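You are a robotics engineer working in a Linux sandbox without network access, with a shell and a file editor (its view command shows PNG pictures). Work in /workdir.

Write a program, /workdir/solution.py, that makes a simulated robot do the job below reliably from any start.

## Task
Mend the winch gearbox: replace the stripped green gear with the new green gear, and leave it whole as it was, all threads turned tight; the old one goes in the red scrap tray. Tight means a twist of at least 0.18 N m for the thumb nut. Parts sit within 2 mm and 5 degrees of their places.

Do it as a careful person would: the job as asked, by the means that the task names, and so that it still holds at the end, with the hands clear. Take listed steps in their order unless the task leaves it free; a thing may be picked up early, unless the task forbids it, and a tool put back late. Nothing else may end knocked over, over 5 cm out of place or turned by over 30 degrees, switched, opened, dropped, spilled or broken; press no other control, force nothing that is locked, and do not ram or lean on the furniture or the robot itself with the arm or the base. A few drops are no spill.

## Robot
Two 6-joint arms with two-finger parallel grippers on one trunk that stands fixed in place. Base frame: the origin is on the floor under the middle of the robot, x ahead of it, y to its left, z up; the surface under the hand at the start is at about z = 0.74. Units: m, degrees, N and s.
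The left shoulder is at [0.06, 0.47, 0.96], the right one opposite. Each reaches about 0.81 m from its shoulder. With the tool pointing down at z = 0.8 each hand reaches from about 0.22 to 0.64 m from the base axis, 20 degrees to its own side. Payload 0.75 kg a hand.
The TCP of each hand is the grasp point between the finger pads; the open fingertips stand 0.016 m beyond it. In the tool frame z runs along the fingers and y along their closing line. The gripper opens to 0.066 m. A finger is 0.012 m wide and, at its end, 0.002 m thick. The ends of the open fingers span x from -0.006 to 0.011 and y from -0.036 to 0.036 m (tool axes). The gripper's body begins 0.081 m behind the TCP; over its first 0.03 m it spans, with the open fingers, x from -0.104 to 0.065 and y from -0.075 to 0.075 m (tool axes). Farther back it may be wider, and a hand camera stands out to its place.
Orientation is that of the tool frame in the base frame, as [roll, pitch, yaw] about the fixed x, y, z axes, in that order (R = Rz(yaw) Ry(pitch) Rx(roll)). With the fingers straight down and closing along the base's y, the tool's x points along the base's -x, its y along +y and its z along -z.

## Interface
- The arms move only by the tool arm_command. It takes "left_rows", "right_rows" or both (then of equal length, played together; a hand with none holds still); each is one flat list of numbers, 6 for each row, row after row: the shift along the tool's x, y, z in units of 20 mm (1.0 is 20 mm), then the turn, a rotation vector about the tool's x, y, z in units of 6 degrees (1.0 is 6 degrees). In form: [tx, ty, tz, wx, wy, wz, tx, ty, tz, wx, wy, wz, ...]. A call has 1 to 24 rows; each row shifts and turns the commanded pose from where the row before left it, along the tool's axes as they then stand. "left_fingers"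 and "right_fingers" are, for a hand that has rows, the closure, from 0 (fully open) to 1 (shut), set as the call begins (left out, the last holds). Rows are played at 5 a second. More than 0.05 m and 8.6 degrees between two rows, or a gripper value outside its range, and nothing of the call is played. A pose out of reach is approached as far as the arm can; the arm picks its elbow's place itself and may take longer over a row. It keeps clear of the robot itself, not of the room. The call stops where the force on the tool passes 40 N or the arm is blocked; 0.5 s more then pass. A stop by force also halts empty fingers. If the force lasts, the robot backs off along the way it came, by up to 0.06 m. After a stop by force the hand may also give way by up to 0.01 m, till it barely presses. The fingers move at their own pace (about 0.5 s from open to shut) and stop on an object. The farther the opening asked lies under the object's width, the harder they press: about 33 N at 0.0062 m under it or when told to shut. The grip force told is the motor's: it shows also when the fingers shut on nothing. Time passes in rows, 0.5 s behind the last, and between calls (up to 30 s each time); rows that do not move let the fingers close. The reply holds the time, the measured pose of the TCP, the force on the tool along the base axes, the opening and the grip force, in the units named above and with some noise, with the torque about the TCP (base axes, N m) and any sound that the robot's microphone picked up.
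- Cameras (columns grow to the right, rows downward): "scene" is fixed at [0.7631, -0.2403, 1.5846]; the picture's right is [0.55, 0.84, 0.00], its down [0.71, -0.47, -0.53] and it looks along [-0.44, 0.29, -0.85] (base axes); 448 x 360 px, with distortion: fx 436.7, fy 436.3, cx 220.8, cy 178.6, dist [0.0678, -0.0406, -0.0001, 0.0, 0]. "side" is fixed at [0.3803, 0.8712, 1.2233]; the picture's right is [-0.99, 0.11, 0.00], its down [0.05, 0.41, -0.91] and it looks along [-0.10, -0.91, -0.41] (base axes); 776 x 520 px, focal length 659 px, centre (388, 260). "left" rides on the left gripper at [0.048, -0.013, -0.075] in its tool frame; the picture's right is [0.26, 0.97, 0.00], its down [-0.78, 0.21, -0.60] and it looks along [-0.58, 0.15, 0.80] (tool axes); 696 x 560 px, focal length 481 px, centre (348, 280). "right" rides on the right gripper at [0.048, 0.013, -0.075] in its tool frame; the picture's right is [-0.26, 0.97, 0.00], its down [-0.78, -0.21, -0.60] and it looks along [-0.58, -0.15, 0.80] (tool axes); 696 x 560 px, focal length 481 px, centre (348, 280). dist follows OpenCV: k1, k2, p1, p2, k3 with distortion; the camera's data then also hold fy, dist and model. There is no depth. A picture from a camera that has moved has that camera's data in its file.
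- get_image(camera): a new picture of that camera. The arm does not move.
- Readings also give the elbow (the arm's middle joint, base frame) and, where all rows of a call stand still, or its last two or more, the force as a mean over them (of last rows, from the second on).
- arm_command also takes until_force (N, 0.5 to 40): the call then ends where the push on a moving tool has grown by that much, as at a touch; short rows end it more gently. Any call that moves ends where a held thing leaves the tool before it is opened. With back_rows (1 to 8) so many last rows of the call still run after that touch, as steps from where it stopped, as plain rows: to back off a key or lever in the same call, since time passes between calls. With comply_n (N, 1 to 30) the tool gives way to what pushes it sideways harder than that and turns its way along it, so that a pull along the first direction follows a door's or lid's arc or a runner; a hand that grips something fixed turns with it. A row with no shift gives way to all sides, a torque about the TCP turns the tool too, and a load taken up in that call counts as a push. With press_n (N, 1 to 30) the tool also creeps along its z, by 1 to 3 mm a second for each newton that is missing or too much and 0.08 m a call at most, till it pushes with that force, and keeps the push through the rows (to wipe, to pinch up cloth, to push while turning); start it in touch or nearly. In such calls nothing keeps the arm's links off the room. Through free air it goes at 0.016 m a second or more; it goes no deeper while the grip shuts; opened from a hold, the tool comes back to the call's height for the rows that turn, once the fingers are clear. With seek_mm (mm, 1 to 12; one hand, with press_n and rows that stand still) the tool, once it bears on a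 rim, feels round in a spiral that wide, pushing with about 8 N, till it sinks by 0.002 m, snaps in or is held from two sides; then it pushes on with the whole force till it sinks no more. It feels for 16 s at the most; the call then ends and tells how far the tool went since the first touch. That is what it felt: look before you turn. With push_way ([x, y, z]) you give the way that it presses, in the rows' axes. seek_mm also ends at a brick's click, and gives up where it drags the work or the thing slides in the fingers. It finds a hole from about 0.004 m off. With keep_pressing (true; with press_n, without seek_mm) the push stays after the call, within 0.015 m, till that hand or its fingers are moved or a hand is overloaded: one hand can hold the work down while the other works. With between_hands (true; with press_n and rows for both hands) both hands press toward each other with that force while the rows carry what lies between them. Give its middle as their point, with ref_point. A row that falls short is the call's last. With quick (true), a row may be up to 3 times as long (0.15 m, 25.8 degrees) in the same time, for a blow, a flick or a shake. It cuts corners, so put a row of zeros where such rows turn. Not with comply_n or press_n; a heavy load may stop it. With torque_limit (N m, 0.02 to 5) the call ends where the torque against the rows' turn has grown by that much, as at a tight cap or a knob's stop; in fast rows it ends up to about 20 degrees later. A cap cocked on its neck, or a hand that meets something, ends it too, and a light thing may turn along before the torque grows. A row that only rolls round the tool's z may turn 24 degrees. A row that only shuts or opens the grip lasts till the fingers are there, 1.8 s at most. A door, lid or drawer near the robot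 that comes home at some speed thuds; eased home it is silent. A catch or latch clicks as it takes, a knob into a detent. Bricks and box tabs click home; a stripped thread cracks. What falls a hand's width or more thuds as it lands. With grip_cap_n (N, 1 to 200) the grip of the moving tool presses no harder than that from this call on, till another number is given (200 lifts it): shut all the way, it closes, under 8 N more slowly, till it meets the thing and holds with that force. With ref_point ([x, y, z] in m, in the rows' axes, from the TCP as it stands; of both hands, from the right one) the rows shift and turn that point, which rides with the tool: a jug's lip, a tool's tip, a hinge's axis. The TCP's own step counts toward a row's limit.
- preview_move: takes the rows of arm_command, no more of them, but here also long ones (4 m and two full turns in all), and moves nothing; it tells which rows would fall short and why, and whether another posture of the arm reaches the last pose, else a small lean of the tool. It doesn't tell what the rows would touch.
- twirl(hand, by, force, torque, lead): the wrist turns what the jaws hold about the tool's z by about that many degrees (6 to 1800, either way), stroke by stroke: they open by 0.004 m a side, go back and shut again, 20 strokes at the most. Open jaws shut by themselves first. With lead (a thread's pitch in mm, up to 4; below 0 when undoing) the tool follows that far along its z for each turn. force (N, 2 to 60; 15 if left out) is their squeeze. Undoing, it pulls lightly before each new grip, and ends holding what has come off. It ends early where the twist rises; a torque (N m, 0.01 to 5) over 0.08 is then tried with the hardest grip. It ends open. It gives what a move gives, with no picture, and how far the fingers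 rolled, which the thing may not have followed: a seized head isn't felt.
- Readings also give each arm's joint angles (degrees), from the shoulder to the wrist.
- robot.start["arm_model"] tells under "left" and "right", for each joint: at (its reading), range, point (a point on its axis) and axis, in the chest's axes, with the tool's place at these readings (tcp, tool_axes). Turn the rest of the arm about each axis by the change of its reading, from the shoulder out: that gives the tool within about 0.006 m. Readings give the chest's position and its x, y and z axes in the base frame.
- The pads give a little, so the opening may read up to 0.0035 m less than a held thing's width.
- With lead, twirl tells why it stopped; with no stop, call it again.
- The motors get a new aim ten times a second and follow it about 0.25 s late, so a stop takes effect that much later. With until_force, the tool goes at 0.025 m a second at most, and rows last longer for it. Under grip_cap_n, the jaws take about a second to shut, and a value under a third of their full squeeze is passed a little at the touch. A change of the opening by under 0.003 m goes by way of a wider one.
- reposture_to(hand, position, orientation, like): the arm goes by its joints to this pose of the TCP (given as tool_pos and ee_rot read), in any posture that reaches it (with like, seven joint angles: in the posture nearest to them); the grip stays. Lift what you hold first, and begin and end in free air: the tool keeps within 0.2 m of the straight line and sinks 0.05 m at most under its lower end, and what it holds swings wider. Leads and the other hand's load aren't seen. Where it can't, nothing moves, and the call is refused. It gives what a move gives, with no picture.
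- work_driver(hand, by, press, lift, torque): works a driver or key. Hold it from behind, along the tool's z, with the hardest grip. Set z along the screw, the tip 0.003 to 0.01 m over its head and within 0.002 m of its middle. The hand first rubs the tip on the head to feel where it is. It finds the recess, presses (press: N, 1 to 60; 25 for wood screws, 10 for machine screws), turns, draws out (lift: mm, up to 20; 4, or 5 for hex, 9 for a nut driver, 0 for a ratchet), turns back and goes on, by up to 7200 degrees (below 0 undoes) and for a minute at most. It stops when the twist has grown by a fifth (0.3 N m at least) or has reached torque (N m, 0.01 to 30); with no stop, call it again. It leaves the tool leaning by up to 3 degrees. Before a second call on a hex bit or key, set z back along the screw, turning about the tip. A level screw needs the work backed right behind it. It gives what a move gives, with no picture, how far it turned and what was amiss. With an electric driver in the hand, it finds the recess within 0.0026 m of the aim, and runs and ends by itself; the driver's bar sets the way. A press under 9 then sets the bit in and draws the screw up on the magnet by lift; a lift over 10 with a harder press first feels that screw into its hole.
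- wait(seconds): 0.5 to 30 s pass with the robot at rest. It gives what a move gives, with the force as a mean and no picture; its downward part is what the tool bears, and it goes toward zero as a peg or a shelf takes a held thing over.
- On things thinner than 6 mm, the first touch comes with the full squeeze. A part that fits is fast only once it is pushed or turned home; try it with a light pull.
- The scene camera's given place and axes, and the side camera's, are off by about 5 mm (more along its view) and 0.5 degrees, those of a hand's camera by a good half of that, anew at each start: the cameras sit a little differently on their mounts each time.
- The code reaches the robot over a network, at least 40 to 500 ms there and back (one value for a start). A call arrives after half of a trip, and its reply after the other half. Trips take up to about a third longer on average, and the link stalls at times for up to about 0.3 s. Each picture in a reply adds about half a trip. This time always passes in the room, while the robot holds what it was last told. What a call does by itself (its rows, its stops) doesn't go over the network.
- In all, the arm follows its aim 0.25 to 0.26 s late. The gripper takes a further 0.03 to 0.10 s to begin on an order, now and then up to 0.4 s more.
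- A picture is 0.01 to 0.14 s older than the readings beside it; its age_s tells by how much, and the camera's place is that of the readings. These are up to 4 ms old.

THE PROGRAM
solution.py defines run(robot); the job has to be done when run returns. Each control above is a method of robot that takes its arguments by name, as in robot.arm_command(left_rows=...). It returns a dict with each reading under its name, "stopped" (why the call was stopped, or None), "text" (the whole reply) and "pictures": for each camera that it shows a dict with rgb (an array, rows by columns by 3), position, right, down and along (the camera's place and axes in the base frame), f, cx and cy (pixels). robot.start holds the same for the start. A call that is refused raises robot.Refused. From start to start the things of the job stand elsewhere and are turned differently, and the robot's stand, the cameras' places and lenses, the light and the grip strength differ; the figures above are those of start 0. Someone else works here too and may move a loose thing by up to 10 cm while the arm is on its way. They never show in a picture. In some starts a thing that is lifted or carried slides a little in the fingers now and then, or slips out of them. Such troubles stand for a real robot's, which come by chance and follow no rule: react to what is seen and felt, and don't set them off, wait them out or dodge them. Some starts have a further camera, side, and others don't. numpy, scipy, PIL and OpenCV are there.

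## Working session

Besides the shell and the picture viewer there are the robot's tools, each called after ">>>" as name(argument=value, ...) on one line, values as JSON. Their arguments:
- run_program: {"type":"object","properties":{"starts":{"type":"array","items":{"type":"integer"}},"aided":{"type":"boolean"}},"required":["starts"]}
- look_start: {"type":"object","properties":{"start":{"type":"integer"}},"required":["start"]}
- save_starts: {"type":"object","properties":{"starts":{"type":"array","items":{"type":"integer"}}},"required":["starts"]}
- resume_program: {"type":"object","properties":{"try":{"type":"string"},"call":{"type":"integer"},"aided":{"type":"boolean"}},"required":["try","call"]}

Start 0 reads:
clock: 0.0
left_tool_pos: [0.3245, 0.1389, 1.0473]
left_ee_rot: [179.3, -0.5, 179.8]
left_force: [-0.1, 0.9, 0.0]
left_ft_torque: [0.02, 0.0, 0.05]
left_width: 0.066
left_finger_force: 0.0
left_joint angles: [51.4, 13.3, 0.0, 75.0, 0.0, 92.6, 51.1]
left_elbow: [0.139, 0.3709, 1.238]
right_tool_pos: [0.3439, -0.0804, 1.0009]
right_ee_rot: [-179.2, -0.5, -179.8]
right_force: [0.5, -0.2, -0.3]
right_ft_torque: [-0.03, 0.04, -0.01]
right_width: 0.066
right_finger_force: 0.0
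right_joint angles: [54.0, 26.1, 0.0, 64.5, 0.0, 90.4, 53.7]
right_elbow: [0.1689, -0.3201, 1.2032]
chest position: [0.0001, 0.0001, 0.96]
chest axes: [[1.0, 0.0, 0.0], [0.0, 1.0, 0.0], [0.0, 0.0, 1.0]]
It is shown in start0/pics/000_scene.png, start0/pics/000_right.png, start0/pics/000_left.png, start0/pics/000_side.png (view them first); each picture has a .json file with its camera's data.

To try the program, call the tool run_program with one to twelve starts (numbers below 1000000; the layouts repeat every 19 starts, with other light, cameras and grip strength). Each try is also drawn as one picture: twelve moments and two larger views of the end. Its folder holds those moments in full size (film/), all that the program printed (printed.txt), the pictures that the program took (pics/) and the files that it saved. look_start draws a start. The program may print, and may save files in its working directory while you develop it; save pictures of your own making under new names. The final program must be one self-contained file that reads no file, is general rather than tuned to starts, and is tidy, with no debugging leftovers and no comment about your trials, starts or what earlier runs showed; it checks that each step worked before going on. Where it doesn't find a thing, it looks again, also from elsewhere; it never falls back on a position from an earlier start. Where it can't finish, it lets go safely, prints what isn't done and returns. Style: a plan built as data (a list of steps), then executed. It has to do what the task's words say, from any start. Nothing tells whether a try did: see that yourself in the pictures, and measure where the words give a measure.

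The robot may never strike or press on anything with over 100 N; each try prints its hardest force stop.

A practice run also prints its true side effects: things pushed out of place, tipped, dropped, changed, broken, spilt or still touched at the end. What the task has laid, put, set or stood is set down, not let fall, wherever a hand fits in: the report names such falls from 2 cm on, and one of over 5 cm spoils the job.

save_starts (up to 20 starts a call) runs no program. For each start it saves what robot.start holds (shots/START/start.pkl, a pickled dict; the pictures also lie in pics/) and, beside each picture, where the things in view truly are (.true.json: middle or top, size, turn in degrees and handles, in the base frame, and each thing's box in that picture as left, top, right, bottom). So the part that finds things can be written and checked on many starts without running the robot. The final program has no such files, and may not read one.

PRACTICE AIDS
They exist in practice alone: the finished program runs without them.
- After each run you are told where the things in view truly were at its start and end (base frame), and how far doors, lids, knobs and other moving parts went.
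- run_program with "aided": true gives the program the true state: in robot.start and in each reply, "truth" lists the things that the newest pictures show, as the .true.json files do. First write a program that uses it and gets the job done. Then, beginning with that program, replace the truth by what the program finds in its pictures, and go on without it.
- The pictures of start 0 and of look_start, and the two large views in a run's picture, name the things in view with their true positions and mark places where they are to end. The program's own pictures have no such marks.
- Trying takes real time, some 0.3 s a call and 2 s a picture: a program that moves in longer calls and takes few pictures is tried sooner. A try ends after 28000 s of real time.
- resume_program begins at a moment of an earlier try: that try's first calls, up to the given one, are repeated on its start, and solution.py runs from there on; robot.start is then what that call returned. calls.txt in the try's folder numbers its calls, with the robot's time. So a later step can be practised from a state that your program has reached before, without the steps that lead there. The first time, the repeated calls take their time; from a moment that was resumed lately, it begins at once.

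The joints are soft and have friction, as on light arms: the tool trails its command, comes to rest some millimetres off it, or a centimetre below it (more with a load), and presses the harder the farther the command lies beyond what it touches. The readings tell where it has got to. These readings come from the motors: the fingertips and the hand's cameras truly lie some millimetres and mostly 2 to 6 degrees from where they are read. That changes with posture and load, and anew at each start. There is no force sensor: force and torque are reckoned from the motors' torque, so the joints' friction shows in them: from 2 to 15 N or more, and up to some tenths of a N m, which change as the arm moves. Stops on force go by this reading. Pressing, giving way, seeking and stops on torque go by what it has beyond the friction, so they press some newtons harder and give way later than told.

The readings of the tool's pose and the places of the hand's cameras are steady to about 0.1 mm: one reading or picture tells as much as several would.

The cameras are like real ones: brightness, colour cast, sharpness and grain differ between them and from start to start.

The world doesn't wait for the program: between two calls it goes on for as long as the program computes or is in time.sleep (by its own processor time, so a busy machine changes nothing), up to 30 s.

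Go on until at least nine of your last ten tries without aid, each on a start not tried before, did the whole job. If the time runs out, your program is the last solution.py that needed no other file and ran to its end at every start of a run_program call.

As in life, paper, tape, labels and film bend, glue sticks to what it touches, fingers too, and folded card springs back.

```bash
cd /workdir; ls -laR . | head -60; cat start0/pics/*.json; nproc; free -g; python3 -c "import cv2, scipy, numpy, sys; print(cv2.__version__, scipy.__version__, numpy.__version__, sys.version)"
```

```text
.:
total 16
drwxr-xr-x  4 agent agent 4096 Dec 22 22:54 .
drwxr-xr-x 22 root  root  4096 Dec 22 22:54 ..
drwxr-xr-x  2 agent agent 4096 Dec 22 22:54 pics
drwxr-xr-x  3 agent agent 4096 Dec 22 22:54 start0

./pics:
total 8
drwxr-xr-x 2 agent agent 4096 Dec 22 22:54 .
drwxr-xr-x 4 agent agent 4096 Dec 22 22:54 ..

./start0:
total 12
drwxr-xr-x 3 agent agent 4096 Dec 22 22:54 .
drwxr-xr-x 4 agent agent 4096 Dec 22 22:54 ..
drwxr-xr-x 2 agent agent 4096 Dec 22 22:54 pics

./start0/pics:
total 1836
drwxr-xr-x 2 agent agent   4096 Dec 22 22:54 .
drwxr-xr-x 3 agent agent   4096 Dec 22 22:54 ..
-rw-r--r-- 1 agent agent    198 Jan  1  1970 000_left.json
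-rw-r--r-- 1 agent agent 537770 Jan  1  1970 000_left.png
-rw-r--r-- 1 agent agent    196 Jan  1  1970 000_right.json
-rw-r--r-- 1 agent agent 545381 Jan  1  1970 000_right.png
-rw-r--r-- 1 agent agent    273 Jan  1  1970 000_scene.json
-rw-r--r-- 1 agent agent 282977 Jan  1  1970 000_scene.png
-rw-r--r-- 1 agent agent    196 Jan  1  1970 000_side.json
-rw-r--r-- 1 agent agent 477475 Jan  1  1970 000_side.png
{"position": [0.2769, 0.1262, 1.1222], "right": [-0.2518, 0.9677, 0.0142], "down": [0.7819, 0.1948, 0.5922], "along": [0.5703, 0.1602, -0.8057], "f": 481.4, "cx": 348.0, "cy": 280.0, "age_s": 0.044}{"position": [0.2969, -0.0685, 1.0759], "right": [0.2535, 0.9673, -0.014], "down": [0.781, -0.1959, 0.593], "along": [0.5709, -0.1613, -0.805], "f": 481.4, "cx": 348.0, "cy": 280.0, "age_s": 0.02}{"position": [0.7631, -0.2403, 1.5846], "right": [0.5489, 0.8359, 0.0], "down": [0.7083, -0.4651, -0.531], "along": [-0.4439, 0.2915, -0.8474], "f": 436.7, "cx": 220.8, "cy": 178.6, "fy": 436.3, "dist": [0.0678, -0.0406, -0.0001, 0.0, 0], "model": "radial", "age_s": 0.022}{"position": [0.3803, 0.8712, 1.2233], "right": [-0.9938, 0.1113, 0.0], "down": [0.046, 0.4105, -0.9107], "along": [-0.1014, -0.905, -0.4131], "f": 659.1, "cx": 388.0, "cy": 260.0, "age_s": 0.018}2
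               total        used        free      shared  buff/cache   available
Mem:               3           0           3           0           0           3
Swap:              0           0           0
4.12.0 1.16.1 2.3.5 3.13.15 (main, Aug  5 2026, 12:25:43) [GCC 15.3.0]
```

View /workdir/start0/pics/000_scene.png

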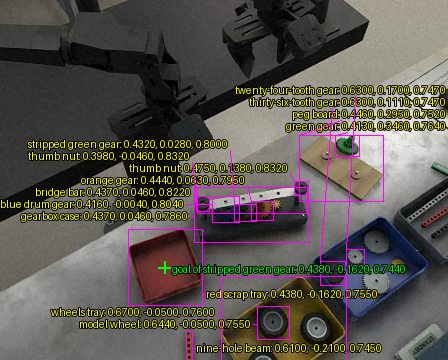

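View /workdir/start0/pics/000_right.png

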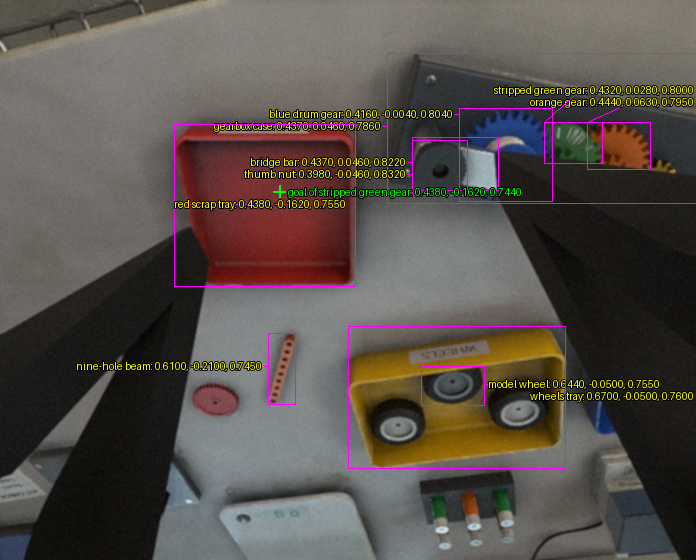

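View /workdir/start0/pics/000_left.png

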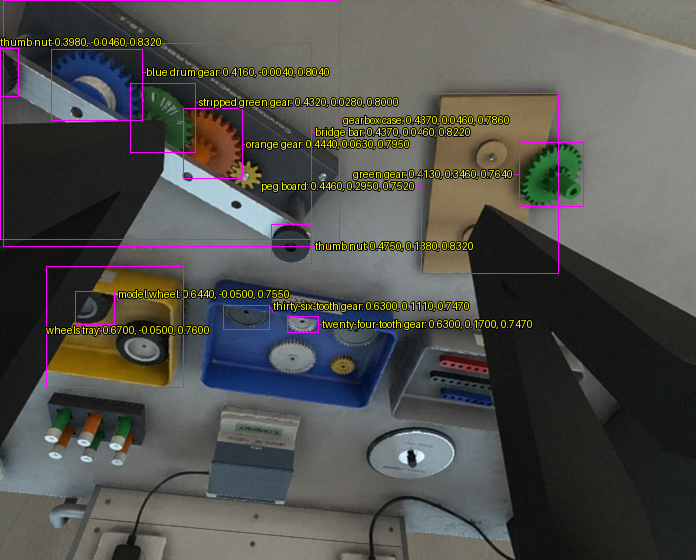

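View /workdir/start0/pics/000_side.png

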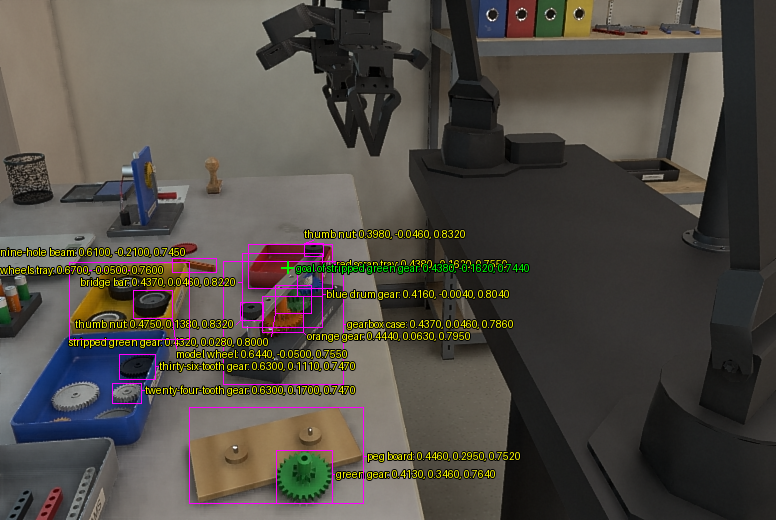

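>>> save_starts(starts=[0,1,2,3,4,5,6,7,8,9,10,11,12,13,14,15,16,17,18])

```text
shots/0: start.pkl, pics/000_scene.true.json, pics/000_right.true.json, pics/000_left.true.json, pics/000_side.true.json
shots/1: start.pkl, pics/000_scene.true.json, pics/000_right.true.json, pics/000_left.true.json, pics/000_side.true.json
shots/2: start.pkl, pics/000_scene.true.json, pics/000_right.true.json, pics/000_left.true.json, pics/000_side.true.json
shots/3: start.pkl, pics/000_scene.true.json, pics/000_right.true.json, pics/000_left.true.json, pics/000_side.true.json
shots/4: start.pkl, pics/000_scene.true.json, pics/000_right.true.json, pics/000_left.true.json, pics/000_side.true.json
shots/5: start.pkl, pics/000_scene.true.json, pics/000_right.true.json, pics/000_left.true.json, pics/000_side.true.json
shots/6: start.pkl, pics/000_scene.true.json, pics/000_right.true.json, pics/000_left.true.json, pics/000_side.true.json
shots/7: start.pkl, pics/000_scene.true.json, pics/000_right.true.json, pics/000_left.true.json, pics/000_side.true.json
shots/8: start.pkl, pics/000_scene.true.json, pics/000_right.true.json, pics/000_left.true.json, pics/000_side.true.json
shots/9: start.pkl, pics/000_scene.true.json, pics/000_right.true.json, pics/000_left.true.json, pics/000_side.true.json
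shots/10: start.pkl, pics/000_scene.true.json, pics/000_right.true.json, pics/000_left.true.json, pics/000_side.true.json
shots/11: start.pkl, pics/000_scene.true.json, pics/000_right.true.json, pics/000_left.true.json, pics/000_side.true.json
shots/12: start.pkl, pics/000_scene.true.json, pics/000_right.true.json, pics/000_left.true.json, pics/000_side.true.json
shots/13: start.pkl, pics/000_scene.true.json, pics/000_right.true.json, pics/000_left.true.json, pics/000_side.true.json
shots/14: start.pkl, pics/000_scene.true.json, pics/000_right.true.json, pics/000_left.true.json, pics/000_side.true.json
shots/15: start.pkl, pics/000_scene.true.json, pics/000_right.true.json, pics/000_left.true.json, pics/000_side.true.json
shots/16: start.pkl, pics/000_scene.true.json, pics/000_right.true.json, pics/000_left.true.json, pics/000_side.true.json
shots/17: start.pkl, pics/000_scene.true.json, pics/000_right.true.json, pics/000_left.true.json, pics/000_side.true.json
shots/18: start.pkl, pics/000_scene.true.json, pics/000_right.true.json, pics/000_left.true.json, pics/000_side.true.json
```

```bash
cd /workdir; ls shots/0 shots/0/pics; cat shots/0/pics/000_scene.true.json; echo; python3 -c "
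import pickle
s=pickle.load(open('shots/0/start.pkl','rb'))
for k,v in s.items():
    if k=='pictures':
        for c,p in v.items(): print(c,{a:(b if a!='rgb' else b.shape) for a,b in p.items()})
    else: print(k,repr(v))
"
```

```text
shots/0:
pics
start.pkl

shots/0/pics:
000_left.json
000_left.png
000_left.true.json
000_right.json
000_right.png
000_right.true.json
000_scene.json
000_scene.png
000_scene.true.json
000_side.json
000_side.png
000_side.true.json
{"time_s": 0.0, "things": [{"name": "gearbox case", "centre": [0.437, 0.046, 0.786], "size": [0.23, 0.08, 0.093], "yaw": -113.0, "tilt": 0, "foot_top_z": [0.74, 0.833], "box": [194, 187, 308, 242]}, {"name": "orange gear", "centre": [0.444, 0.063, 0.795], "size": [0.055, 0.056, 0.043], "yaw": -113.0, "tilt": 0, "foot_top_z": [0.774, 0.817], "box": [251, 201, 273, 220]}, {"name": "green gear", "centre": [0.413, 0.346, 0.764], "size": [0.055, 0.056, 0.034], "yaw": -134.0, "tilt": 16, "foot_top_z": [0.737, 0.791], "box": [335, 135, 359, 156]}, {"name": "blue drum gear", "centre": [0.416, -0.004, 0.804], "size": [0.055, 0.056, 0.025], "yaw": -113.0, "tilt": 0, "foot_top_z": [0.792, 0.817], "box": [212, 196, 239, 222]}, {"name": "bridge bar", "centre": [0.437, 0.046, 0.822], "size": [0.224, 0.02, 0.008], "yaw": -113.0, "tilt": 0, "foot_top_z": [0.818, 0.826], "box": [197, 187, 307, 213]}, {"name": "thumb nut", "centre": [0.475, 0.138, 0.832], "size": [0.027, 0.027, 0.013], "yaw": -113.0, "tilt": 0, "foot_top_z": [0.826, 0.839], "box": [294, 181, 308, 195]}, {"name": "thumb nut", "centre": [0.398, -0.046, 0.832], "size": [0.027, 0.027, 0.013], "yaw": -113.0, "tilt": 0, "foot_top_z": [0.826, 0.839], "box": [196, 196, 209, 211]}, {"name": "stripped green gear", "centre": [0.432, 0.028, 0.8], "size": [0.055, 0.051, 0.034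], "yaw": -113.0, "tilt": 0, "foot_top_z": [0.783, 0.817], "box": [234, 204, 256, 221]}, {"name": "winch scrap", "top": [0.438, -0.162, 0.744], "size": [0.114, 0.114], "yaw": -102.0}, {"name": "red scrap tray", "centre": [0.438, -0.162, 0.755], "size": [0.12, 0.12, 0.03], "yaw": -102.0, "tilt": 0, "foot_top_z": [0.74, 0.77], "box": [128, 229, 202, 305]}, {"name": "peg board", "centre": [0.446, 0.295, 0.752], "size": [0.09, 0.17, 0.024], "yaw": -75.0, "tilt": 0, "foot_top_z": [0.74, 0.764], "box": [299, 135, 383, 201]}, {"name": "model wheel", "centre": [0.644, -0.05, 0.755], "size": [0.056, 0.056, 0.022], "yaw": -58.0, "tilt": 0, "foot_top_z": [0.744, 0.766], "box": [257, 306, 289, 339]}, {"name": "nine-hole beam", "centre": [0.61, -0.21, 0.745], "size": [0.089, 0.01, 0.01], "yaw": -28.0, "tilt": 0, "foot_top_z": [0.74, 0.75], "box": [186, 331, 192, 362]}, {"name": "wheels tray", "centre": [0.67, -0.05, 0.76], "size": [0.19, 0.13, 0.04], "yaw": -90.0, "tilt": 0, "foot_top_z": [0.74, 0.78], "box": [221, 276, 346, 362]}, {"name": "thirty-six-tooth gear", "centre": [0.63, 0.111, 0.747], "size": [0.046, 0.046, 0.006], "yaw": -78.0, "tilt": 0, "foot_top_z": [0.744, 0.75], "box": [320, 261, 345, 285]}, {"name": "twenty-four-tooth gear", "centre": [0.63, 0.17, 0.747], "size": [0.031, 0.031, 0.006], "yaw": -50.0, "tilt": 0, "foot_top_z": [0.744, 0.75], "box": [346, 249, 364, 265]}]}
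stopped None
text 'clock: 0.0\nleft_tool_pos: [0.3245, 0.1389, 1.0473]\nleft_ee_rot: [179.3, -0.5, 179.8]\nleft_force: [-0.1, 0.9, 0.0]\nleft_ft_torque: [0.02, 0.0, 0.05]\nleft_width: 0.066\nleft_finger_force: 0.0\nleft_joint angles: [51.4, 13.3, 0.0, 75.0, 0.0, 92.6, 51.1]\nleft_elbow: [0.139, 0.3709, 1.238]\nright_tool_pos: [0.3439, -0.0804, 1.0009]\nright_ee_rot: [-179.2, -0.5, -179.8]\nright_force: [0.5, -0.2, -0.3]\nright_ft_torque: [-0.03, 0.04, -0.01]\nright_width: 0.066\nright_finger_force: 0.0\nright_joint angles: [54.0, 26.1, 0.0, 64.5, 0.0, 90.4, 53.7]\nright_elbow: [0.1689, -0.3201, 1.2032]\nchest position: [0.0001, 0.0001, 0.96]\nchest axes: [[1.0, 0.0, 0.0], [0.0, 1.0, 0.0], [0.0, 0.0, 1.0]]'
clock 0.0
left_tool_pos [0.3245, 0.1389, 1.0473]
left_ee_rot [179.3, -0.5, 179.8]
left_force [-0.1, 0.9, 0.0]
left_ft_torque [0.02, 0.0, 0.05]
left_width 0.066
left_finger_force 0.0
left_joint angles [51.4, 13.3, 0.0, 75.0, 0.0, 92.6, 51.1]
left_elbow [0.139, 0.3709, 1.238]
right_tool_pos [0.3439, -0.0804, 1.0009]
right_ee_rot [-179.2, -0.5, -179.8]
right_force [0.5, -0.2, -0.3]
right_ft_torque [-0.03, 0.04, -0.01]
right_width 0.066
right_finger_force 0.0
right_joint angles [54.0, 26.1, 0.0, 64.5, 0.0, 90.4, 53.7]
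right_elbow [0.1689, -0.3201, 1.2032]
chest position [0.0001, 0.0001, 0.96]
chest axes [[1.0, 0.0, 0.0], [0.0, 1.0, 0.0], [0.0, 0.0, 1.0]]
scene {'position': array([ 0.7631, -0.2403,  1.5846]), 'right': array([0.5489, 0.8359, 0.    ]), 'down': array([ 0.7083, -0.4651, -0.531 ]), 'along': array([-0.4439,  0.2915, -0.8474]), 'f': 436.7, 'cx': 220.8, 'cy': 178.6, 'fy': 436.3, 'dist': array([ 0.0678, -0.0406, -0.0001,  0.    ,  0.    ]), 'model': 'radial', 'age_s': 0.022, 'rgb': (360, 448, 3)}
right {'position': array([ 0.2969, -0.0685,  1.0759]), 'right': array([ 0.2535,  0.9673, -0.014 ]), 'down': array([ 0.781 , -0.1959,  0.593 ]), 'along': array([ 0.5709, -0.1613, -0.805 ]), 'f': 481.4, 'cx': 348.0, 'cy': 280.0, 'age_s': 0.02, 'rgb': (560, 696, 3)}
left {'position': array([0.2769, 0.1262, 1.1222]), 'right': array([-0.2518,  0.9677,  0.0142]), 'down': array([0.7819, 0.1948, 0.5922]), 'along': array([ 0.5703,  0.1602, -0.8057]), 'f': 481.4, 'cx': 348.0, 'cy': 280.0, 'age_s': 0.044, 'rgb': (560, 696, 3)}
side {'position': array([0.3803, 0.8712, 1.2233]), 'right': array([-0.9938,  0.1113,  0.    ]), 'down': array([ 0.046 ,  0.4105, -0.9107]), 'along': array([-0.1014, -0.905 , -0.4131]), 'f': 659.1, 'cx': 388.0, 'cy': 260.0, 'age_s': 0.018, 'rgb': (520, 776, 3)}
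arm_model {'left': {'at': [51.39, 13.31, 0.0, 74.99, 0.03, 92.58, 51.13], 'range': [[-175.0, 175.0], [-104.0, 70.0], [0.0, 0.0], [2.0, 178.0], [-175.0, 175.0], [-105.0, 126.0], [-175.0, 175.0]], 'point': [[0.06, 0.47, -0.048], [0.06, 0.47, 0.0], [0.06, 0.47, 0.0], [0.1393, 0.3708, 0.2782], [0.264, 0.2146, 0.2842], [0.3264, 0.1365, 0.2871], [0.3254, 0.1377, 0.1824]], 'axis': [[0.0, 0.0, -1.0], [0.7814, 0.6241, 0.0], [0.0, 0.0, 0.0], [0.7814, 0.6241, 0.0], [-0.6238, 0.781, -0.0296], [0.7814, 0.6241, -0.0006], [0.01, -0.0116, 0.9999]], 'slides': [False, False, False, False, False, False, False], 'tcp': [0.3245, 0.1388, 0.0874], 'tool_axes': [[-1.0, 0.0036, 0.0092], [0.0037, 0.9999, 0.0116], [-0.0092, 0.0116, -0.9999]]}, 'right': {'at': [53.97, 26.06, 0.0, 64.47, -0.02, 90.39, 53.75], 'range': [[-175.0, 175.0], [-104.0, 70.0], [0.0, 0.0], [2.0, 178.0], [-175.0, 175.0], [-105.0, 126.0], [-175.0, 175.0]], 'point': [[0.06, -0.47, -0.0481], [0.06, -0.47, 0.0], [0.06, -0.47, 0.0], [0.169, -0.3201, 0.2433], [0.2866, -0.1584, 0.2415], [0.3454, -0.0775, 0.2406], [0.3445, -0.0789, 0.1358]], 'axis': [[0.0, 0.0, 1.0], [-0.8087, 0.5882, 0.0], [0.0, 0.0, 0.0], [-0.8087, 0.5882, 0.0], [0.5881, 0.8087, -0.0093], [-0.8087, 0.5882, -0.0003], [-0.0092, -0.0132, -0.9999]], 'slides': [False, False, False, False, False, False, False], 'tcp': [0.3437, -0.0802, 0.0408], 'tool_axes': [[-1.0, -0.0031, 0.0084], [-0.0032, 0.9999, -0.0131], [-0.0084, -0.0132, -0.9999]]}}
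```

```bash
cd /workdir; mkdir -p dev; cat > dev/list.py <<'E'
import json,pickle,glob,sys
for s in range(19):
    st=pickle.load(open(f'shots/{s}/start.pkl','rb'))
    print('==',s,list(st['pictures']),st['left_tool_pos'],st['right_tool_pos'],st['chest position'], [st['pictures'][c]['rgb'].shape[:2] for c in st['pictures']], st['pictures']['scene']['position'], round(st['pictures']['left']['f']),round(st['pictures']['right']['f']))
    T={}
    for f in glob.glob(f'shots/{s}/pics/*.true.json'):
        for t in json.load(open(f))['things']:
            T[(t['name'],tuple(t.get('centre',t.get('top'))))]=t
    for k,t in sorted(T.items()):
        if t['name'] in('gearbox case','green gear','stripped green gear','thumb nut','red scrap tray','peg board','bridge bar','orange gear','blue drum gear') or 'gear' in t['name'] and 'tooth' not in t['name']:
            print('   ',t['name'],k[1],t['size'],t['yaw'],t.get('tilt'),t.get('foot_top_z'))
E
python3 dev/list.py
```

```text
== 0 ['scene', 'right', 'left', 'side'] [0.3245, 0.1389, 1.0473] [0.3439, -0.0804, 1.0009] [0.0001, 0.0001, 0.96] [(360, 448), (560, 696), (560, 696), (520, 776)] [ 0.7631 -0.2403  1.5846] 481 481
    blue drum gear (0.416, -0.004, 0.804) [0.055, 0.056, 0.025] -113.0 0 [0.792, 0.817]
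    bridge bar (0.437, 0.046, 0.822) [0.224, 0.02, 0.008] -113.0 0 [0.818, 0.826]
    gearbox case (0.437, 0.046, 0.786) [0.23, 0.08, 0.093] -113.0 0 [0.74, 0.833]
    green gear (0.413, 0.346, 0.764) [0.055, 0.056, 0.034] -134.0 16 [0.737, 0.791]
    orange gear (0.444, 0.063, 0.795) [0.055, 0.056, 0.043] -113.0 0 [0.774, 0.817]
    peg board (0.446, 0.295, 0.752) [0.09, 0.17, 0.024] -75.0 0 [0.74, 0.764]
    red scrap tray (0.438, -0.162, 0.755) [0.12, 0.12, 0.03] -102.0 0 [0.74, 0.77]
    stripped green gear (0.432, 0.028, 0.8) [0.055, 0.051, 0.034] -113.0 0 [0.783, 0.817]
    thumb nut (0.398, -0.046, 0.832) [0.027, 0.027, 0.013] -113.0 0 [0.826, 0.839]
    thumb nut (0.475, 0.138, 0.832) [0.027, 0.027, 0.013] -113.0 0 [0.826, 0.839]
== 1 ['scene', 'right', 'left', 'side'] [0.3504, 0.0349, 1.0111] [0.3312, -0.2551, 1.0461] [0.0, 0.0001, 0.96] [(360, 448), (560, 696), (560, 696), (520, 776)] [0.9066 0.7177 1.552 ] 481 481
    blue drum gear (0.459, -0.196, 0.804) [0.055, 0.056, 0.025] -89.0 0 [0.792, 0.817]
    bridge bar (0.458, -0.142, 0.822) [0.224, 0.02, 0.008] -89.0 0 [0.818, 0.826]
    gearbox case (0.458, -0.142, 0.786) [0.23, 0.08, 0.093] -89.0 0 [0.74, 0.833]
    gears tray (0.61, 0.02, 0.76) [0.19, 0.13, 0.04] -90.0 0 [0.74, 0.78]
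    green gear (0.489, 0.107, 0.763) [0.055, 0.056, 0.034] -36.0 13 [0.738, 0.788]
    orange gear (0.458, -0.124, 0.795) [0.055, 0.056, 0.043] -89.0 0 [0.774, 0.817]
    peg board (0.401, 0.142, 0.752) [0.09, 0.17, 0.024] -68.0 0 [0.74, 0.764]
    red scrap tray (0.414, -0.369, 0.755) [0.12, 0.12, 0.03] -110.0 0 [0.74, 0.77]
    stripped green gear (0.461, -0.16, 0.8) [0.055, 0.051, 0.034] -89.0 0 [0.783, 0.817]
    thumb nut (0.457, -0.042, 0.832) [0.027, 0.027, 0.013] -89.0 0 [0.826, 0.839]
    thumb nut (0.459, -0.242, 0.832) [0.027, 0.027, 0.013] -89.0 0 [0.826, 0.839]
== 2 ['scene', 'right', 'left', 'side'] [0.3806, 0.1698, 0.9682] [0.3373, -0.1007, 1.0193] [0.0, 0.0001, 0.96] [(360, 448), (560, 696), (560, 696), (520, 776)] [0.923  0.2689 1.3199] 481 481
    blue drum gear (0.363, 0.01, 0.804) [0.055, 0.056, 0.025] -55.0 0 [0.792, 0.817]
    bridge bar (0.331, 0.054, 0.822) [0.224, 0.02, 0.008] -55.0 0 [0.818, 0.826]
    gearbox case (0.331, 0.054, 0.786) [0.23, 0.08, 0.093] -55.0 0 [0.74, 0.833]
    gears tray (0.56, 0.17, 0.76) [0.19, 0.13, 0.04] -90.0 0 [0.74, 0.78]
    green gear (0.33, 0.238, 0.769) [0.055, 0.056, 0.034] 3.0 10 [0.747, 0.791]
    orange gear (0.321, 0.069, 0.795) [0.055, 0.056, 0.043] -55.0 0 [0.774, 0.817]
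    peg board (0.373, 0.277, 0.752) [0.09, 0.17, 0.024] -84.0 0 [0.74, 0.764]
    red scrap tray (0.38, -0.191, 0.755) [0.12, 0.12, 0.03] -95.0 0 [0.74, 0.77]
    stripped green gear (0.344, 0.041, 0.8) [0.055, 0.051, 0.034] -55.0 0 [0.783, 0.817]
    thumb nut (0.273, 0.136, 0.832) [0.027, 0.027, 0.013] -55.0 0 [0.826, 0.839]
    thumb nut (0.389, -0.027, 0.832) [0.027, 0.027, 0.013] -55.0 0 [0.826, 0.839]
== 3 ['scene', 'right', 'left', 'side'] [0.3224, 0.1446, 1.0253] [0.3219, -0.1448, 1.0157] [0.0001, 0.0, 0.9601] [(360, 448), (560, 696), (560, 696), (520, 776)] [1.0388 0.2109 1.405 ] 481 481
    blue drum gear (0.43, -0.051, 0.804) [0.055, 0.056, 0.025] -71.0 0 [0.792, 0.817]
    bridge bar (0.413, 0.001, 0.822) [0.224, 0.02, 0.008] -71.0 0 [0.818, 0.826]
    gearbox case (0.413, 0.001, 0.786) [0.23, 0.08, 0.093] -71.0 0 [0.74, 0.833]
    green gear (0.494, 0.272, 0.77) [0.055, 0.056, 0.034] 3.0 10 [0.747, 0.792]
    orange gear (0.407, 0.018, 0.795) [0.055, 0.056, 0.043] -71.0 0 [0.774, 0.817]
    peg board (0.426, 0.247, 0.752) [0.09, 0.17, 0.024] -69.0 0 [0.74, 0.764]
    red scrap tray (0.482, -0.299, 0.755) [0.12, 0.12, 0.03] -89.0 0 [0.74, 0.77]
    stripped green gear (0.421, -0.016, 0.8) [0.055, 0.051, 0.034] -71.0 0 [0.783, 0.817]
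    thumb nut (0.38, 0.096, 0.832) [0.027, 0.027, 0.013] -71.0 0 [0.826, 0.839]
    thumb nut (0.445, -0.094, 0.832) [0.027, 0.027, 0.013] -71.0 0 [0.826, 0.839]
== 4 ['scene', 'right', 'left', 'side'] [0.346, 0.066, 1.0118] [0.3562, -0.2183, 1.0733] [0.0001, -0.0001, 0.9599] [(360, 448), (560, 696), (560, 696), (520, 776)] [0.9464 0.2505 1.4485] 481 481
    blue drum gear (0.472, -0.148, 0.804) [0.055, 0.056, 0.025] -97.0 0 [0.792, 0.817]
    bridge bar (0.479, -0.094, 0.822) [0.224, 0.02, 0.008] -97.0 0 [0.818, 0.826]
    gearbox case (0.479, -0.094, 0.786) [0.23, 0.08, 0.093] -97.0 0 [0.74, 0.833]
    gears tray (0.66, 0.07, 0.76) [0.19, 0.13, 0.04] -90.0 0 [0.74, 0.78]
    green gear (0.461, 0.157, 0.765) [0.055, 0.056, 0.034] 129.0 19 [0.737, 0.794]
    orange gear (0.481, -0.076, 0.795) [0.055, 0.056, 0.043] -97.0 0 [0.774, 0.817]
    peg board (0.447, 0.209, 0.752) [0.09, 0.17, 0.024] -85.0 0 [0.74, 0.764]
    red scrap tray (0.466, -0.357, 0.755) [0.12, 0.12, 0.03] -81.0 0 [0.74, 0.77]
    stripped green gear (0.479, -0.113, 0.8) [0.055, 0.051, 0.034] -97.0 0 [0.783, 0.817]
    thumb nut (0.466, -0.194, 0.832) [0.027, 0.027, 0.013] -97.0 0 [0.826, 0.839]
    thumb nut (0.492, 0.005, 0.832) [0.027, 0.027, 0.013] -97.0 0 [0.826, 0.839]
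== 5 ['scene', 'right', 'left', 'side'] [0.4128, 0.1891, 0.968] [0.2696, -0.1031, 1.0714] [-0.0, -0.0001, 0.9599] [(360, 448), (560, 696), (560, 696), (520, 776)] [ 0.7264 -0.308   1.497 ] 481 481
    blue drum gear (0.382, 0.017, 0.804) [0.055, 0.056, 0.025] -43.0 0 [0.792, 0.817]
    bridge bar (0.342, 0.054, 0.822) [0.224, 0.02, 0.008] -43.0 0 [0.818, 0.826]
    gearbox case (0.342, 0.054, 0.786) [0.23, 0.08, 0.093] -43.0 0 [0.74, 0.833]
    gears tray (0.56, 0.12, 0.76) [0.19, 0.13, 0.04] -90.0 0 [0.74, 0.78]
    green gear (0.352, 0.279, 0.767) [0.055, 0.056, 0.034] -117.0 0 [0.75, 0.784]
    orange gear (0.329, 0.067, 0.795) [0.055, 0.056, 0.043] -43.0 0 [0.774, 0.817]
    peg board (0.392, 0.236, 0.752) [0.09, 0.17, 0.024] -90.0 0 [0.74, 0.764]
    stripped green gear (0.357, 0.044, 0.8) [0.055, 0.051, 0.034] -43.0 0 [0.783, 0.817]
    thumb nut (0.269, 0.123, 0.832) [0.027, 0.027, 0.013] -43.0 0 [0.826, 0.839]
    thumb nut (0.415, -0.014, 0.832) [0.027, 0.027, 0.013] -43.0 0 [0.826, 0.839]
== 6 ['scene', 'right', 'left', 'side'] [0.3391, 0.0968, 1.0309] [0.3567, -0.2169, 1.0178] [0.0, -0.0001, 0.9601] [(360, 448), (560, 696), (560, 696), (520, 776)] [0.8876 0.0233 1.4857] 481 481
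    blue drum gear (0.359, -0.111, 0.804) [0.055, 0.056, 0.025] -92.0 0 [0.792, 0.817]
    bridge bar (0.36, -0.056, 0.822) [0.224, 0.02, 0.008] -92.0 0 [0.818, 0.826]
    gearbox case (0.36, -0.056, 0.786) [0.23, 0.08, 0.093] -92.0 0 [0.74, 0.833]
    green gear (0.443, 0.155, 0.757) [0.055, 0.056, 0.034] 9.0 0 [0.74, 0.774]
    orange gear (0.361, -0.038, 0.795) [0.055, 0.056, 0.043] -92.0 0 [0.774, 0.817]
    peg board (0.406, 0.292, 0.752) [0.09, 0.17, 0.024] -64.0 0 [0.74, 0.764]
    red scrap tray (0.37, -0.293, 0.755) [0.12, 0.12, 0.03] -122.0 0 [0.74, 0.77]
    stripped green gear (0.362, -0.075, 0.8) [0.055, 0.051, 0.034] -92.0 0 [0.783, 0.817]
    thumb nut (0.358, -0.156, 0.832) [0.027, 0.027, 0.013] -92.0 0 [0.826, 0.839]
    thumb nut (0.363, 0.044, 0.832) [0.027, 0.027, 0.013] -92.0 0 [0.826, 0.839]
== 7 ['scene', 'right', 'left', 'side'] [0.3487, 0.051, 1.0094] [0.3487, -0.2296, 0.9978] [-0.0001, 0.0, 0.9601] [(360, 448), (560, 696), (560, 696), (520, 776)] [-0.168  -0.4929  1.4957] 481 481
    blue drum gear (0.289, -0.075, 0.804) [0.055, 0.056, 0.025] -89.0 0 [0.792, 0.817]
    bridge bar (0.288, -0.021, 0.822) [0.224, 0.02, 0.008] -89.0 0 [0.818, 0.826]
    gearbox case (0.288, -0.021, 0.786) [0.23, 0.08, 0.093] -89.0 0 [0.74, 0.833]
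    green gear (0.431, 0.13, 0.757) [0.055, 0.056, 0.034] -106.0 0 [0.74, 0.774]
    orange gear (0.288, -0.003, 0.795) [0.055, 0.056, 0.043] -89.0 0 [0.774, 0.817]
    peg board (0.316, 0.253, 0.752) [0.09, 0.17, 0.024] -92.0 0 [0.74, 0.764]
    red scrap tray (0.365, -0.288, 0.755) [0.12, 0.12, 0.03] -81.0 0 [0.74, 0.77]
    stripped green gear (0.291, -0.039, 0.8) [0.055, 0.051, 0.034] -89.0 0 [0.783, 0.817]
    thumb nut (0.286, 0.079, 0.832) [0.027, 0.027, 0.013] -89.0 0 [0.826, 0.839]
    thumb nut (0.29, -0.121, 0.832) [0.027, 0.027, 0.013] -89.0 0 [0.826, 0.839]
== 8 ['scene', 'right', 'left', 'side'] [0.2878, 0.0062, 1.0343] [0.4262, -0.3759, 1.0307] [0.0002, -0.0002, 0.9599] [(360, 448), (560, 696), (560, 696), (520, 776)] [ 0.7425 -0.2051  1.6384] 481 481
    blue drum gear (0.321, -0.166, 0.804) [0.055, 0.056, 0.025] -131.0 0 [0.792, 0.817]
    bridge bar (0.356, -0.125, 0.822) [0.224, 0.02, 0.008] -131.0 0 [0.818, 0.826]
    gearbox case (0.356, -0.125, 0.786) [0.23, 0.08, 0.093] -131.0 0 [0.74, 0.833]
    green gear (0.377, 0.172, 0.77) [0.055, 0.056, 0.034] -94.0 9 [0.747, 0.793]
    orange gear (0.368, -0.111, 0.795) [0.055, 0.056, 0.043] -131.0 0 [0.774, 0.817]
    peg board (0.32, 0.131, 0.752) [0.09, 0.17, 0.024] -68.0 0 [0.74, 0.764]
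    red scrap tray (0.354, -0.342, 0.755) [0.12, 0.12, 0.03] -62.0 0 [0.74, 0.77]
    stripped green gear (0.346, -0.14, 0.8) [0.055, 0.051, 0.034] -131.0 0 [0.783, 0.817]
    thumb nut (0.291, -0.2, 0.832) [0.027, 0.027, 0.013] -131.0 0 [0.826, 0.839]
    thumb nut (0.422, -0.049, 0.832) [0.027, 0.027, 0.013] -131.0 0 [0.826, 0.839]
== 9 ['scene', 'right', 'left', 'side'] [0.2877, -0.0084, 1.0411] [0.334, -0.3028, 1.0461] [-0.0, -0.0, 0.96] [(360, 448), (560, 696), (560, 696), (520, 776)] [ 0.7296 -0.482   1.5809] 481 481
    blue drum gear (0.369, -0.21, 0.804) [0.055, 0.056, 0.025] -101.0 0 [0.792, 0.817]
    bridge bar (0.379, -0.157, 0.822) [0.224, 0.02, 0.008] -101.0 0 [0.818, 0.826]
    gearbox case (0.379, -0.157, 0.786) [0.23, 0.08, 0.093] -101.0 0 [0.74, 0.833]
    green gear (0.385, 0.178, 0.764) [0.055, 0.056, 0.034] -152.0 17 [0.737, 0.791]
    orange gear (0.383, -0.139, 0.795) [0.055, 0.056, 0.043] -101.0 0 [0.774, 0.817]
    peg board (0.418, 0.126, 0.752) [0.09, 0.17, 0.024] -83.0 0 [0.74, 0.764]
    red scrap tray (0.41, -0.366, 0.755) [0.12, 0.12, 0.03] -83.0 0 [0.74, 0.77]
    stripped green gear (0.378, -0.175, 0.8) [0.055, 0.051, 0.034] -101.0 0 [0.783, 0.817]
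    thumb nut (0.361, -0.255, 0.832) [0.027, 0.027, 0.013] -101.0 0 [0.826, 0.839]
    thumb nut (0.398, -0.058, 0.832) [0.027, 0.027, 0.013] -101.0 0 [0.826, 0.839]
== 10 ['scene', 'right', 'left', 'side'] [0.2616, 0.1242, 1.0791] [0.2694, -0.1032, 1.0615] [-0.0002, 0.0, 0.9599] [(360, 448), (560, 696), (560, 696), (520, 776)] [ 0.9567 -0.2764  1.354 ] 481 481
    blue drum gear (0.47, -0.002, 0.804) [0.055, 0.056, 0.025] -83.0 0 [0.792, 0.817]
    bridge bar (0.464, 0.052, 0.822) [0.224, 0.02, 0.008] -83.0 0 [0.818, 0.826]
    gearbox case (0.464, 0.052, 0.786) [0.23, 0.08, 0.093] -83.0 0 [0.74, 0.833]
    green gear (0.366, 0.369, 0.77) [0.055, 0.056, 0.034] -13.0 7 [0.75, 0.791]
    orange gear (0.462, 0.07, 0.795) [0.055, 0.056, 0.043] -83.0 0 [0.774, 0.817]
    peg board (0.358, 0.356, 0.752) [0.09, 0.17, 0.024] -86.0 0 [0.74, 0.764]
    red scrap tray (0.366, -0.189, 0.755) [0.12, 0.12, 0.03] -76.0 0 [0.74, 0.77]
    stripped green gear (0.468, 0.035, 0.8) [0.055, 0.051, 0.034] -83.0 0 [0.783, 0.817]
    thumb nut (0.452, 0.152, 0.832) [0.027, 0.027, 0.013] -83.0 0 [0.826, 0.839]
    thumb nut (0.476, -0.047, 0.832) [0.027, 0.027, 0.013] -83.0 0 [0.826, 0.839]
== 11 ['scene', 'right', 'left', 'side'] [0.3461, 0.0652, 1.0034] [0.3191, -0.151, 1.0185] [-0.0001, -0.0001, 0.9601] [(360, 448), (560, 696), (560, 696), (520, 776)] [ 1.0102 -0.3263  1.3752] 481 481
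    blue drum gear (0.394, -0.101, 0.804) [0.055, 0.056, 0.025] -110.0 0 [0.792, 0.817]
    bridge bar (0.413, -0.05, 0.822) [0.224, 0.02, 0.008] -110.0 0 [0.818, 0.826]
    gearbox case (0.413, -0.05, 0.786) [0.23, 0.08, 0.093] -110.0 0 [0.74, 0.833]
    gears tray (0.66, 0.12, 0.76) [0.19, 0.13, 0.04] -90.0 0 [0.74, 0.78]
    green gear (0.341, 0.271, 0.767) [0.055, 0.056, 0.034] 122.0 0 [0.75, 0.784]
    orange gear (0.419, -0.033, 0.795) [0.055, 0.056, 0.043] -110.0 0 [0.774, 0.817]
    peg board (0.425, 0.29, 0.752) [0.09, 0.17, 0.024] -100.0 0 [0.74, 0.764]
    red scrap tray (0.479, -0.28, 0.755) [0.12, 0.12, 0.03] -87.0 0 [0.74, 0.77]
    stripped green gear (0.409, -0.068, 0.8) [0.055, 0.051, 0.034] -110.0 0 [0.783, 0.817]
    thumb nut (0.379, -0.144, 0.832) [0.027, 0.027, 0.013] -110.0 0 [0.826, 0.839]
    thumb nut (0.446, 0.044, 0.832) [0.027, 0.027, 0.013] -110.0 0 [0.826, 0.839]
== 12 ['scene', 'right', 'left', 'side'] [0.3501, 0.031, 0.9667] [0.4264, -0.417, 1.0247] [0.0002, -0.0001, 0.9602] [(360, 448), (560, 696), (560, 696), (520, 776)] [ 0.986  -0.4296  1.3533] 481 481
    blue drum gear (0.393, -0.175, 0.804) [0.055, 0.056, 0.025] -91.0 0 [0.792, 0.817]
    bridge bar (0.394, -0.121, 0.822) [0.224, 0.02, 0.008] -91.0 0 [0.818, 0.826]
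    gearbox case (0.394, -0.121, 0.786) [0.23, 0.08, 0.093] -91.0 0 [0.74, 0.833]
    green gear (0.364, 0.163, 0.77) [0.055, 0.056, 0.034] -46.0 10 [0.746, 0.793]
    orange gear (0.394, -0.103, 0.795) [0.055, 0.056, 0.043] -91.0 0 [0.774, 0.817]
    peg board (0.421, 0.204, 0.752) [0.09, 0.17, 0.024] -81.0 0 [0.74, 0.764]
    red scrap tray (0.41, -0.373, 0.755) [0.12, 0.12, 0.03] -81.0 0 [0.74, 0.77]
    stripped green gear (0.396, -0.139, 0.8) [0.055, 0.051, 0.034] -91.0 0 [0.783, 0.817]
    thumb nut (0.393, -0.221, 0.832) [0.027, 0.027, 0.013] -91.0 0 [0.826, 0.839]
    thumb nut (0.395, -0.021, 0.832) [0.027, 0.027, 0.013] -91.0 0 [0.826, 0.839]
== 13 ['scene', 'right', 'left', 'side'] [0.3908, 0.1444, 0.9676] [0.3311, -0.1209, 1.0165] [-0.0, -0.0, 0.96] [(360, 448), (560, 696), (560, 696), (520, 776)] [0.826  0.0607 1.5842] 481 481
    blue drum gear (0.332, -0.015, 0.804) [0.055, 0.056, 0.025] -131.0 0 [0.792, 0.817]
    bridge bar (0.368, 0.026, 0.822) [0.224, 0.02, 0.008] -131.0 0 [0.818, 0.826]
    gearbox case (0.368, 0.026, 0.786) [0.23, 0.08, 0.093] -131.0 0 [0.74, 0.833]
    gears tray (0.56, 0.17, 0.76) [0.19, 0.13, 0.04] -90.0 0 [0.74, 0.78]
    green gear (0.342, 0.312, 0.765) [0.055, 0.056, 0.034] 92.0 19 [0.739, 0.791]
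    orange gear (0.379, 0.04, 0.795) [0.055, 0.056, 0.043] -131.0 0 [0.774, 0.817]
    peg board (0.374, 0.255, 0.752) [0.09, 0.17, 0.024] -96.0 0 [0.74, 0.764]
    red scrap tray (0.359, -0.26, 0.755) [0.12, 0.12, 0.03] -106.0 0 [0.74, 0.77]
    stripped green gear (0.357, 0.011, 0.8) [0.055, 0.051, 0.034] -131.0 0 [0.783, 0.817]
    thumb nut (0.302, -0.049, 0.832) [0.027, 0.027, 0.013] -131.0 0 [0.826, 0.839]
    thumb nut (0.433, 0.102, 0.832) [0.027, 0.027, 0.013] -131.0 0 [0.826, 0.839]
== 14 ['scene', 'right', 'left', 'side'] [0.3581, 0.2162, 1.0694] [0.3409, -0.088, 1.0091] [0.0002, -0.0001, 0.9599] [(360, 448), (560, 696), (560, 696), (520, 776)] [0.6825 0.0187 1.595 ] 481 481
    blue drum gear (0.287, -0.01, 0.804) [0.055, 0.056, 0.025] -73.0 0 [0.792, 0.817]
    bridge bar (0.27, 0.042, 0.822) [0.224, 0.02, 0.008] -73.0 0 [0.818, 0.826]
    gearbox case (0.27, 0.042, 0.786) [0.23, 0.08, 0.093] -73.0 0 [0.74, 0.833]
    green gear (0.273, 0.233, 0.77) [0.055, 0.056, 0.034] -105.0 7 [0.749, 0.792]
    orange gear (0.265, 0.059, 0.795) [0.055, 0.056, 0.043] -73.0 0 [0.774, 0.817]
    red scrap tray (0.343, -0.188, 0.755) [0.12, 0.12, 0.03] 179.0 0 [0.74, 0.77]
    stripped green gear (0.278, 0.025, 0.8) [0.055, 0.051, 0.034] -73.0 0 [0.783, 0.817]
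    thumb nut (0.241, 0.138, 0.832) [0.027, 0.027, 0.013] -73.0 0 [0.826, 0.839]
    thumb nut (0.3, -0.053, 0.832) [0.027, 0.027, 0.013] -73.0 0 [0.826, 0.839]
== 15 ['scene', 'right', 'left', 'side'] [0.3444, 0.0741, 1.0057] [0.3025, -0.1845, 1.0892] [-0.0, 0.0001, 0.9601] [(360, 448), (560, 696), (560, 696), (520, 776)] [ 0.9857 -0.0195  1.3183] 481 481
    blue drum gear (0.365, -0.107, 0.804) [0.055, 0.056, 0.025] -134.0 0 [0.792, 0.817]
    bridge bar (0.403, -0.068, 0.822) [0.224, 0.02, 0.008] -134.0 0 [0.818, 0.826]
    gearbox case (0.403, -0.068, 0.786) [0.23, 0.08, 0.093] -134.0 0 [0.74, 0.833]
    gears tray (0.61, 0.02, 0.76) [0.19, 0.13, 0.04] -90.0 0 [0.74, 0.78]
    green gear (0.352, 0.088, 0.769) [0.055, 0.056, 0.034] -83.0 10 [0.746, 0.792]
    orange gear (0.415, -0.054, 0.795) [0.055, 0.056, 0.043] -134.0 0 [0.774, 0.817]
    peg board (0.38, 0.141, 0.752) [0.09, 0.17, 0.024] -65.0 0 [0.74, 0.764]
    red scrap tray (0.395, -0.274, 0.755) [0.12, 0.12, 0.03] 103.0 0 [0.74, 0.77]
    stripped green gear (0.392, -0.082, 0.8) [0.055, 0.051, 0.034] -134.0 0 [0.783, 0.817]
    thumb nut (0.334, -0.14, 0.832) [0.027, 0.027, 0.013] -134.0 0 [0.826, 0.839]
    thumb nut (0.472, 0.005, 0.832) [0.027, 0.027, 0.013] -134.0 0 [0.826, 0.839]
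== 16 ['scene', 'right', 'left', 'side'] [0.3608, 0.211, 1.0345] [0.2784, -0.0745, 1.058] [-0.0, 0.0001, 0.9599] [(360, 448), (560, 696), (560, 696), (520, 776)] [0.8688 0.4521 1.9221] 481 481
    blue drum gear (0.341, 0.018, 0.804) [0.055, 0.056, 0.025] -129.0 0 [0.792, 0.817]
    bridge bar (0.375, 0.061, 0.822) [0.224, 0.02, 0.008] -129.0 0 [0.818, 0.826]
    gearbox case (0.375, 0.061, 0.786) [0.23, 0.08, 0.093] -129.0 0 [0.74, 0.833]
    gears tray (0.61, 0.12, 0.76) [0.19, 0.13, 0.04] -90.0 0 [0.74, 0.78]
    green gear (0.402, 0.372, 0.757) [0.055, 0.056, 0.034] 31.0 0 [0.74, 0.774]
    orange gear (0.387, 0.075, 0.795) [0.055, 0.056, 0.043] -129.0 0 [0.774, 0.817]
    peg board (0.44, 0.288, 0.752) [0.09, 0.17, 0.024] -92.0 0 [0.74, 0.764]
    red scrap tray (0.373, -0.178, 0.755) [0.12, 0.12, 0.03] 150.0 0 [0.74, 0.77]
    stripped green gear (0.366, 0.045, 0.8) [0.055, 0.051, 0.034] -129.0 0 [0.783, 0.817]
    thumb nut (0.313, -0.017, 0.832) [0.027, 0.027, 0.013] -129.0 0 [0.826, 0.839]
    thumb nut (0.438, 0.139, 0.832) [0.027, 0.027, 0.013] -129.0 0 [0.826, 0.839]
== 17 ['scene', 'right', 'left', 'side'] [0.33, 0.1246, 1.0501] [0.362, -0.2079, 1.0236] [0.0001, -0.0, 0.96] [(360, 448), (560, 696), (560, 696), (520, 776)] [ 0.817  -0.5478  1.4196] 481 481
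    blue drum gear (0.338, -0.061, 0.804) [0.055, 0.056, 0.025] -124.0 0 [0.792, 0.817]
    bridge bar (0.368, -0.016, 0.822) [0.224, 0.02, 0.008] -124.0 0 [0.818, 0.826]
    gearbox case (0.368, -0.016, 0.786) [0.23, 0.08, 0.093] -124.0 0 [0.74, 0.833]
    green gear (0.503, 0.242, 0.77) [0.055, 0.056, 0.034] 89.0 7 [0.749, 0.792]
    orange gear (0.379, -0.001, 0.795) [0.055, 0.056, 0.043] -124.0 0 [0.774, 0.817]
    peg board (0.435, 0.26, 0.752) [0.09, 0.17, 0.024] -84.0 0 [0.74, 0.764]
    red scrap tray (0.408, -0.305, 0.755) [0.12, 0.12, 0.03] -59.0 0 [0.74, 0.77]
    stripped green gear (0.36, -0.032, 0.8) [0.055, 0.051, 0.034] -124.0 0 [0.783, 0.817]
    thumb nut (0.312, -0.098, 0.832) [0.027, 0.027, 0.013] -124.0 0 [0.826, 0.839]
    thumb nut (0.425, 0.067, 0.832) [0.027, 0.027, 0.013] -124.0 0 [0.826, 0.839]
== 18 ['scene', 'right', 'left', 'side'] [0.3399, 0.0912, 0.9677] [0.3799, -0.171, 0.9683] [0.0, -0.0001, 0.96] [(360, 448), (560, 696), (560, 696), (520, 776)] [ 0.9861 -0.1914  1.3144] 481 481
    blue drum gear (0.434, -0.058, 0.804) [0.055, 0.056, 0.025] -87.0 0 [0.792, 0.817]
    bridge bar (0.431, -0.004, 0.822) [0.224, 0.02, 0.008] -87.0 0 [0.818, 0.826]
    gearbox case (0.431, -0.004, 0.786) [0.23, 0.08, 0.093] -87.0 0 [0.74, 0.833]
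    green gear (0.368, 0.19, 0.757) [0.055, 0.056, 0.034] -47.0 0 [0.74, 0.774]
    orange gear (0.43, 0.015, 0.795) [0.055, 0.056, 0.043] -87.0 0 [0.774, 0.817]
    peg board (0.409, 0.305, 0.752) [0.09, 0.17, 0.024] -91.0 0 [0.74, 0.764]
    red scrap tray (0.369, -0.222, 0.755) [0.12, 0.12, 0.03] -127.0 0 [0.74, 0.77]
    stripped green gear (0.434, -0.022, 0.8) [0.055, 0.051, 0.034] -87.0 0 [0.783, 0.817]
    thumb nut (0.426, 0.096, 0.832) [0.027, 0.027, 0.013] -87.0 0 [0.826, 0.839]
    thumb nut (0.436, -0.103, 0.832) [0.027, 0.027, 0.013] -87.0 0 [0.826, 0.839]
```

```bash
cd /workdir; cat > dev/mont.py <<'E'
import pickle,cv2,numpy as np,sys
cam=sys.argv[1]; ss=list(map(int,sys.argv[3:])); nc=int(sys.argv[2])
ims=[]
for s in ss:
    st=pickle.load(open(f'shots/{s}/start.pkl','rb'))
    im=st['pictures'][cam]['rgb'][:,:,::-1].copy() if cam in st['pictures'] else np.zeros((360,448,3),np.uint8)
    im=cv2.resize(im,(448,360)) if cam=='scene' else cv2.resize(im,(600,480))
    cv2.putText(im,str(s),(5,20),0,0.7,(0,255,255),2); ims.append(im)
while len(ims)%nc: ims.append(ims[0]*0)
cv2.imwrite('dev/m.png',np.vstack([np.hstack(ims[i:i+nc]) for i in range(0,len(ims),nc)]))
E
python3 dev/mont.py scene 4 0 1 2 3 4 5 6 7 8 9 10 11
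```

```text
(no output)
```

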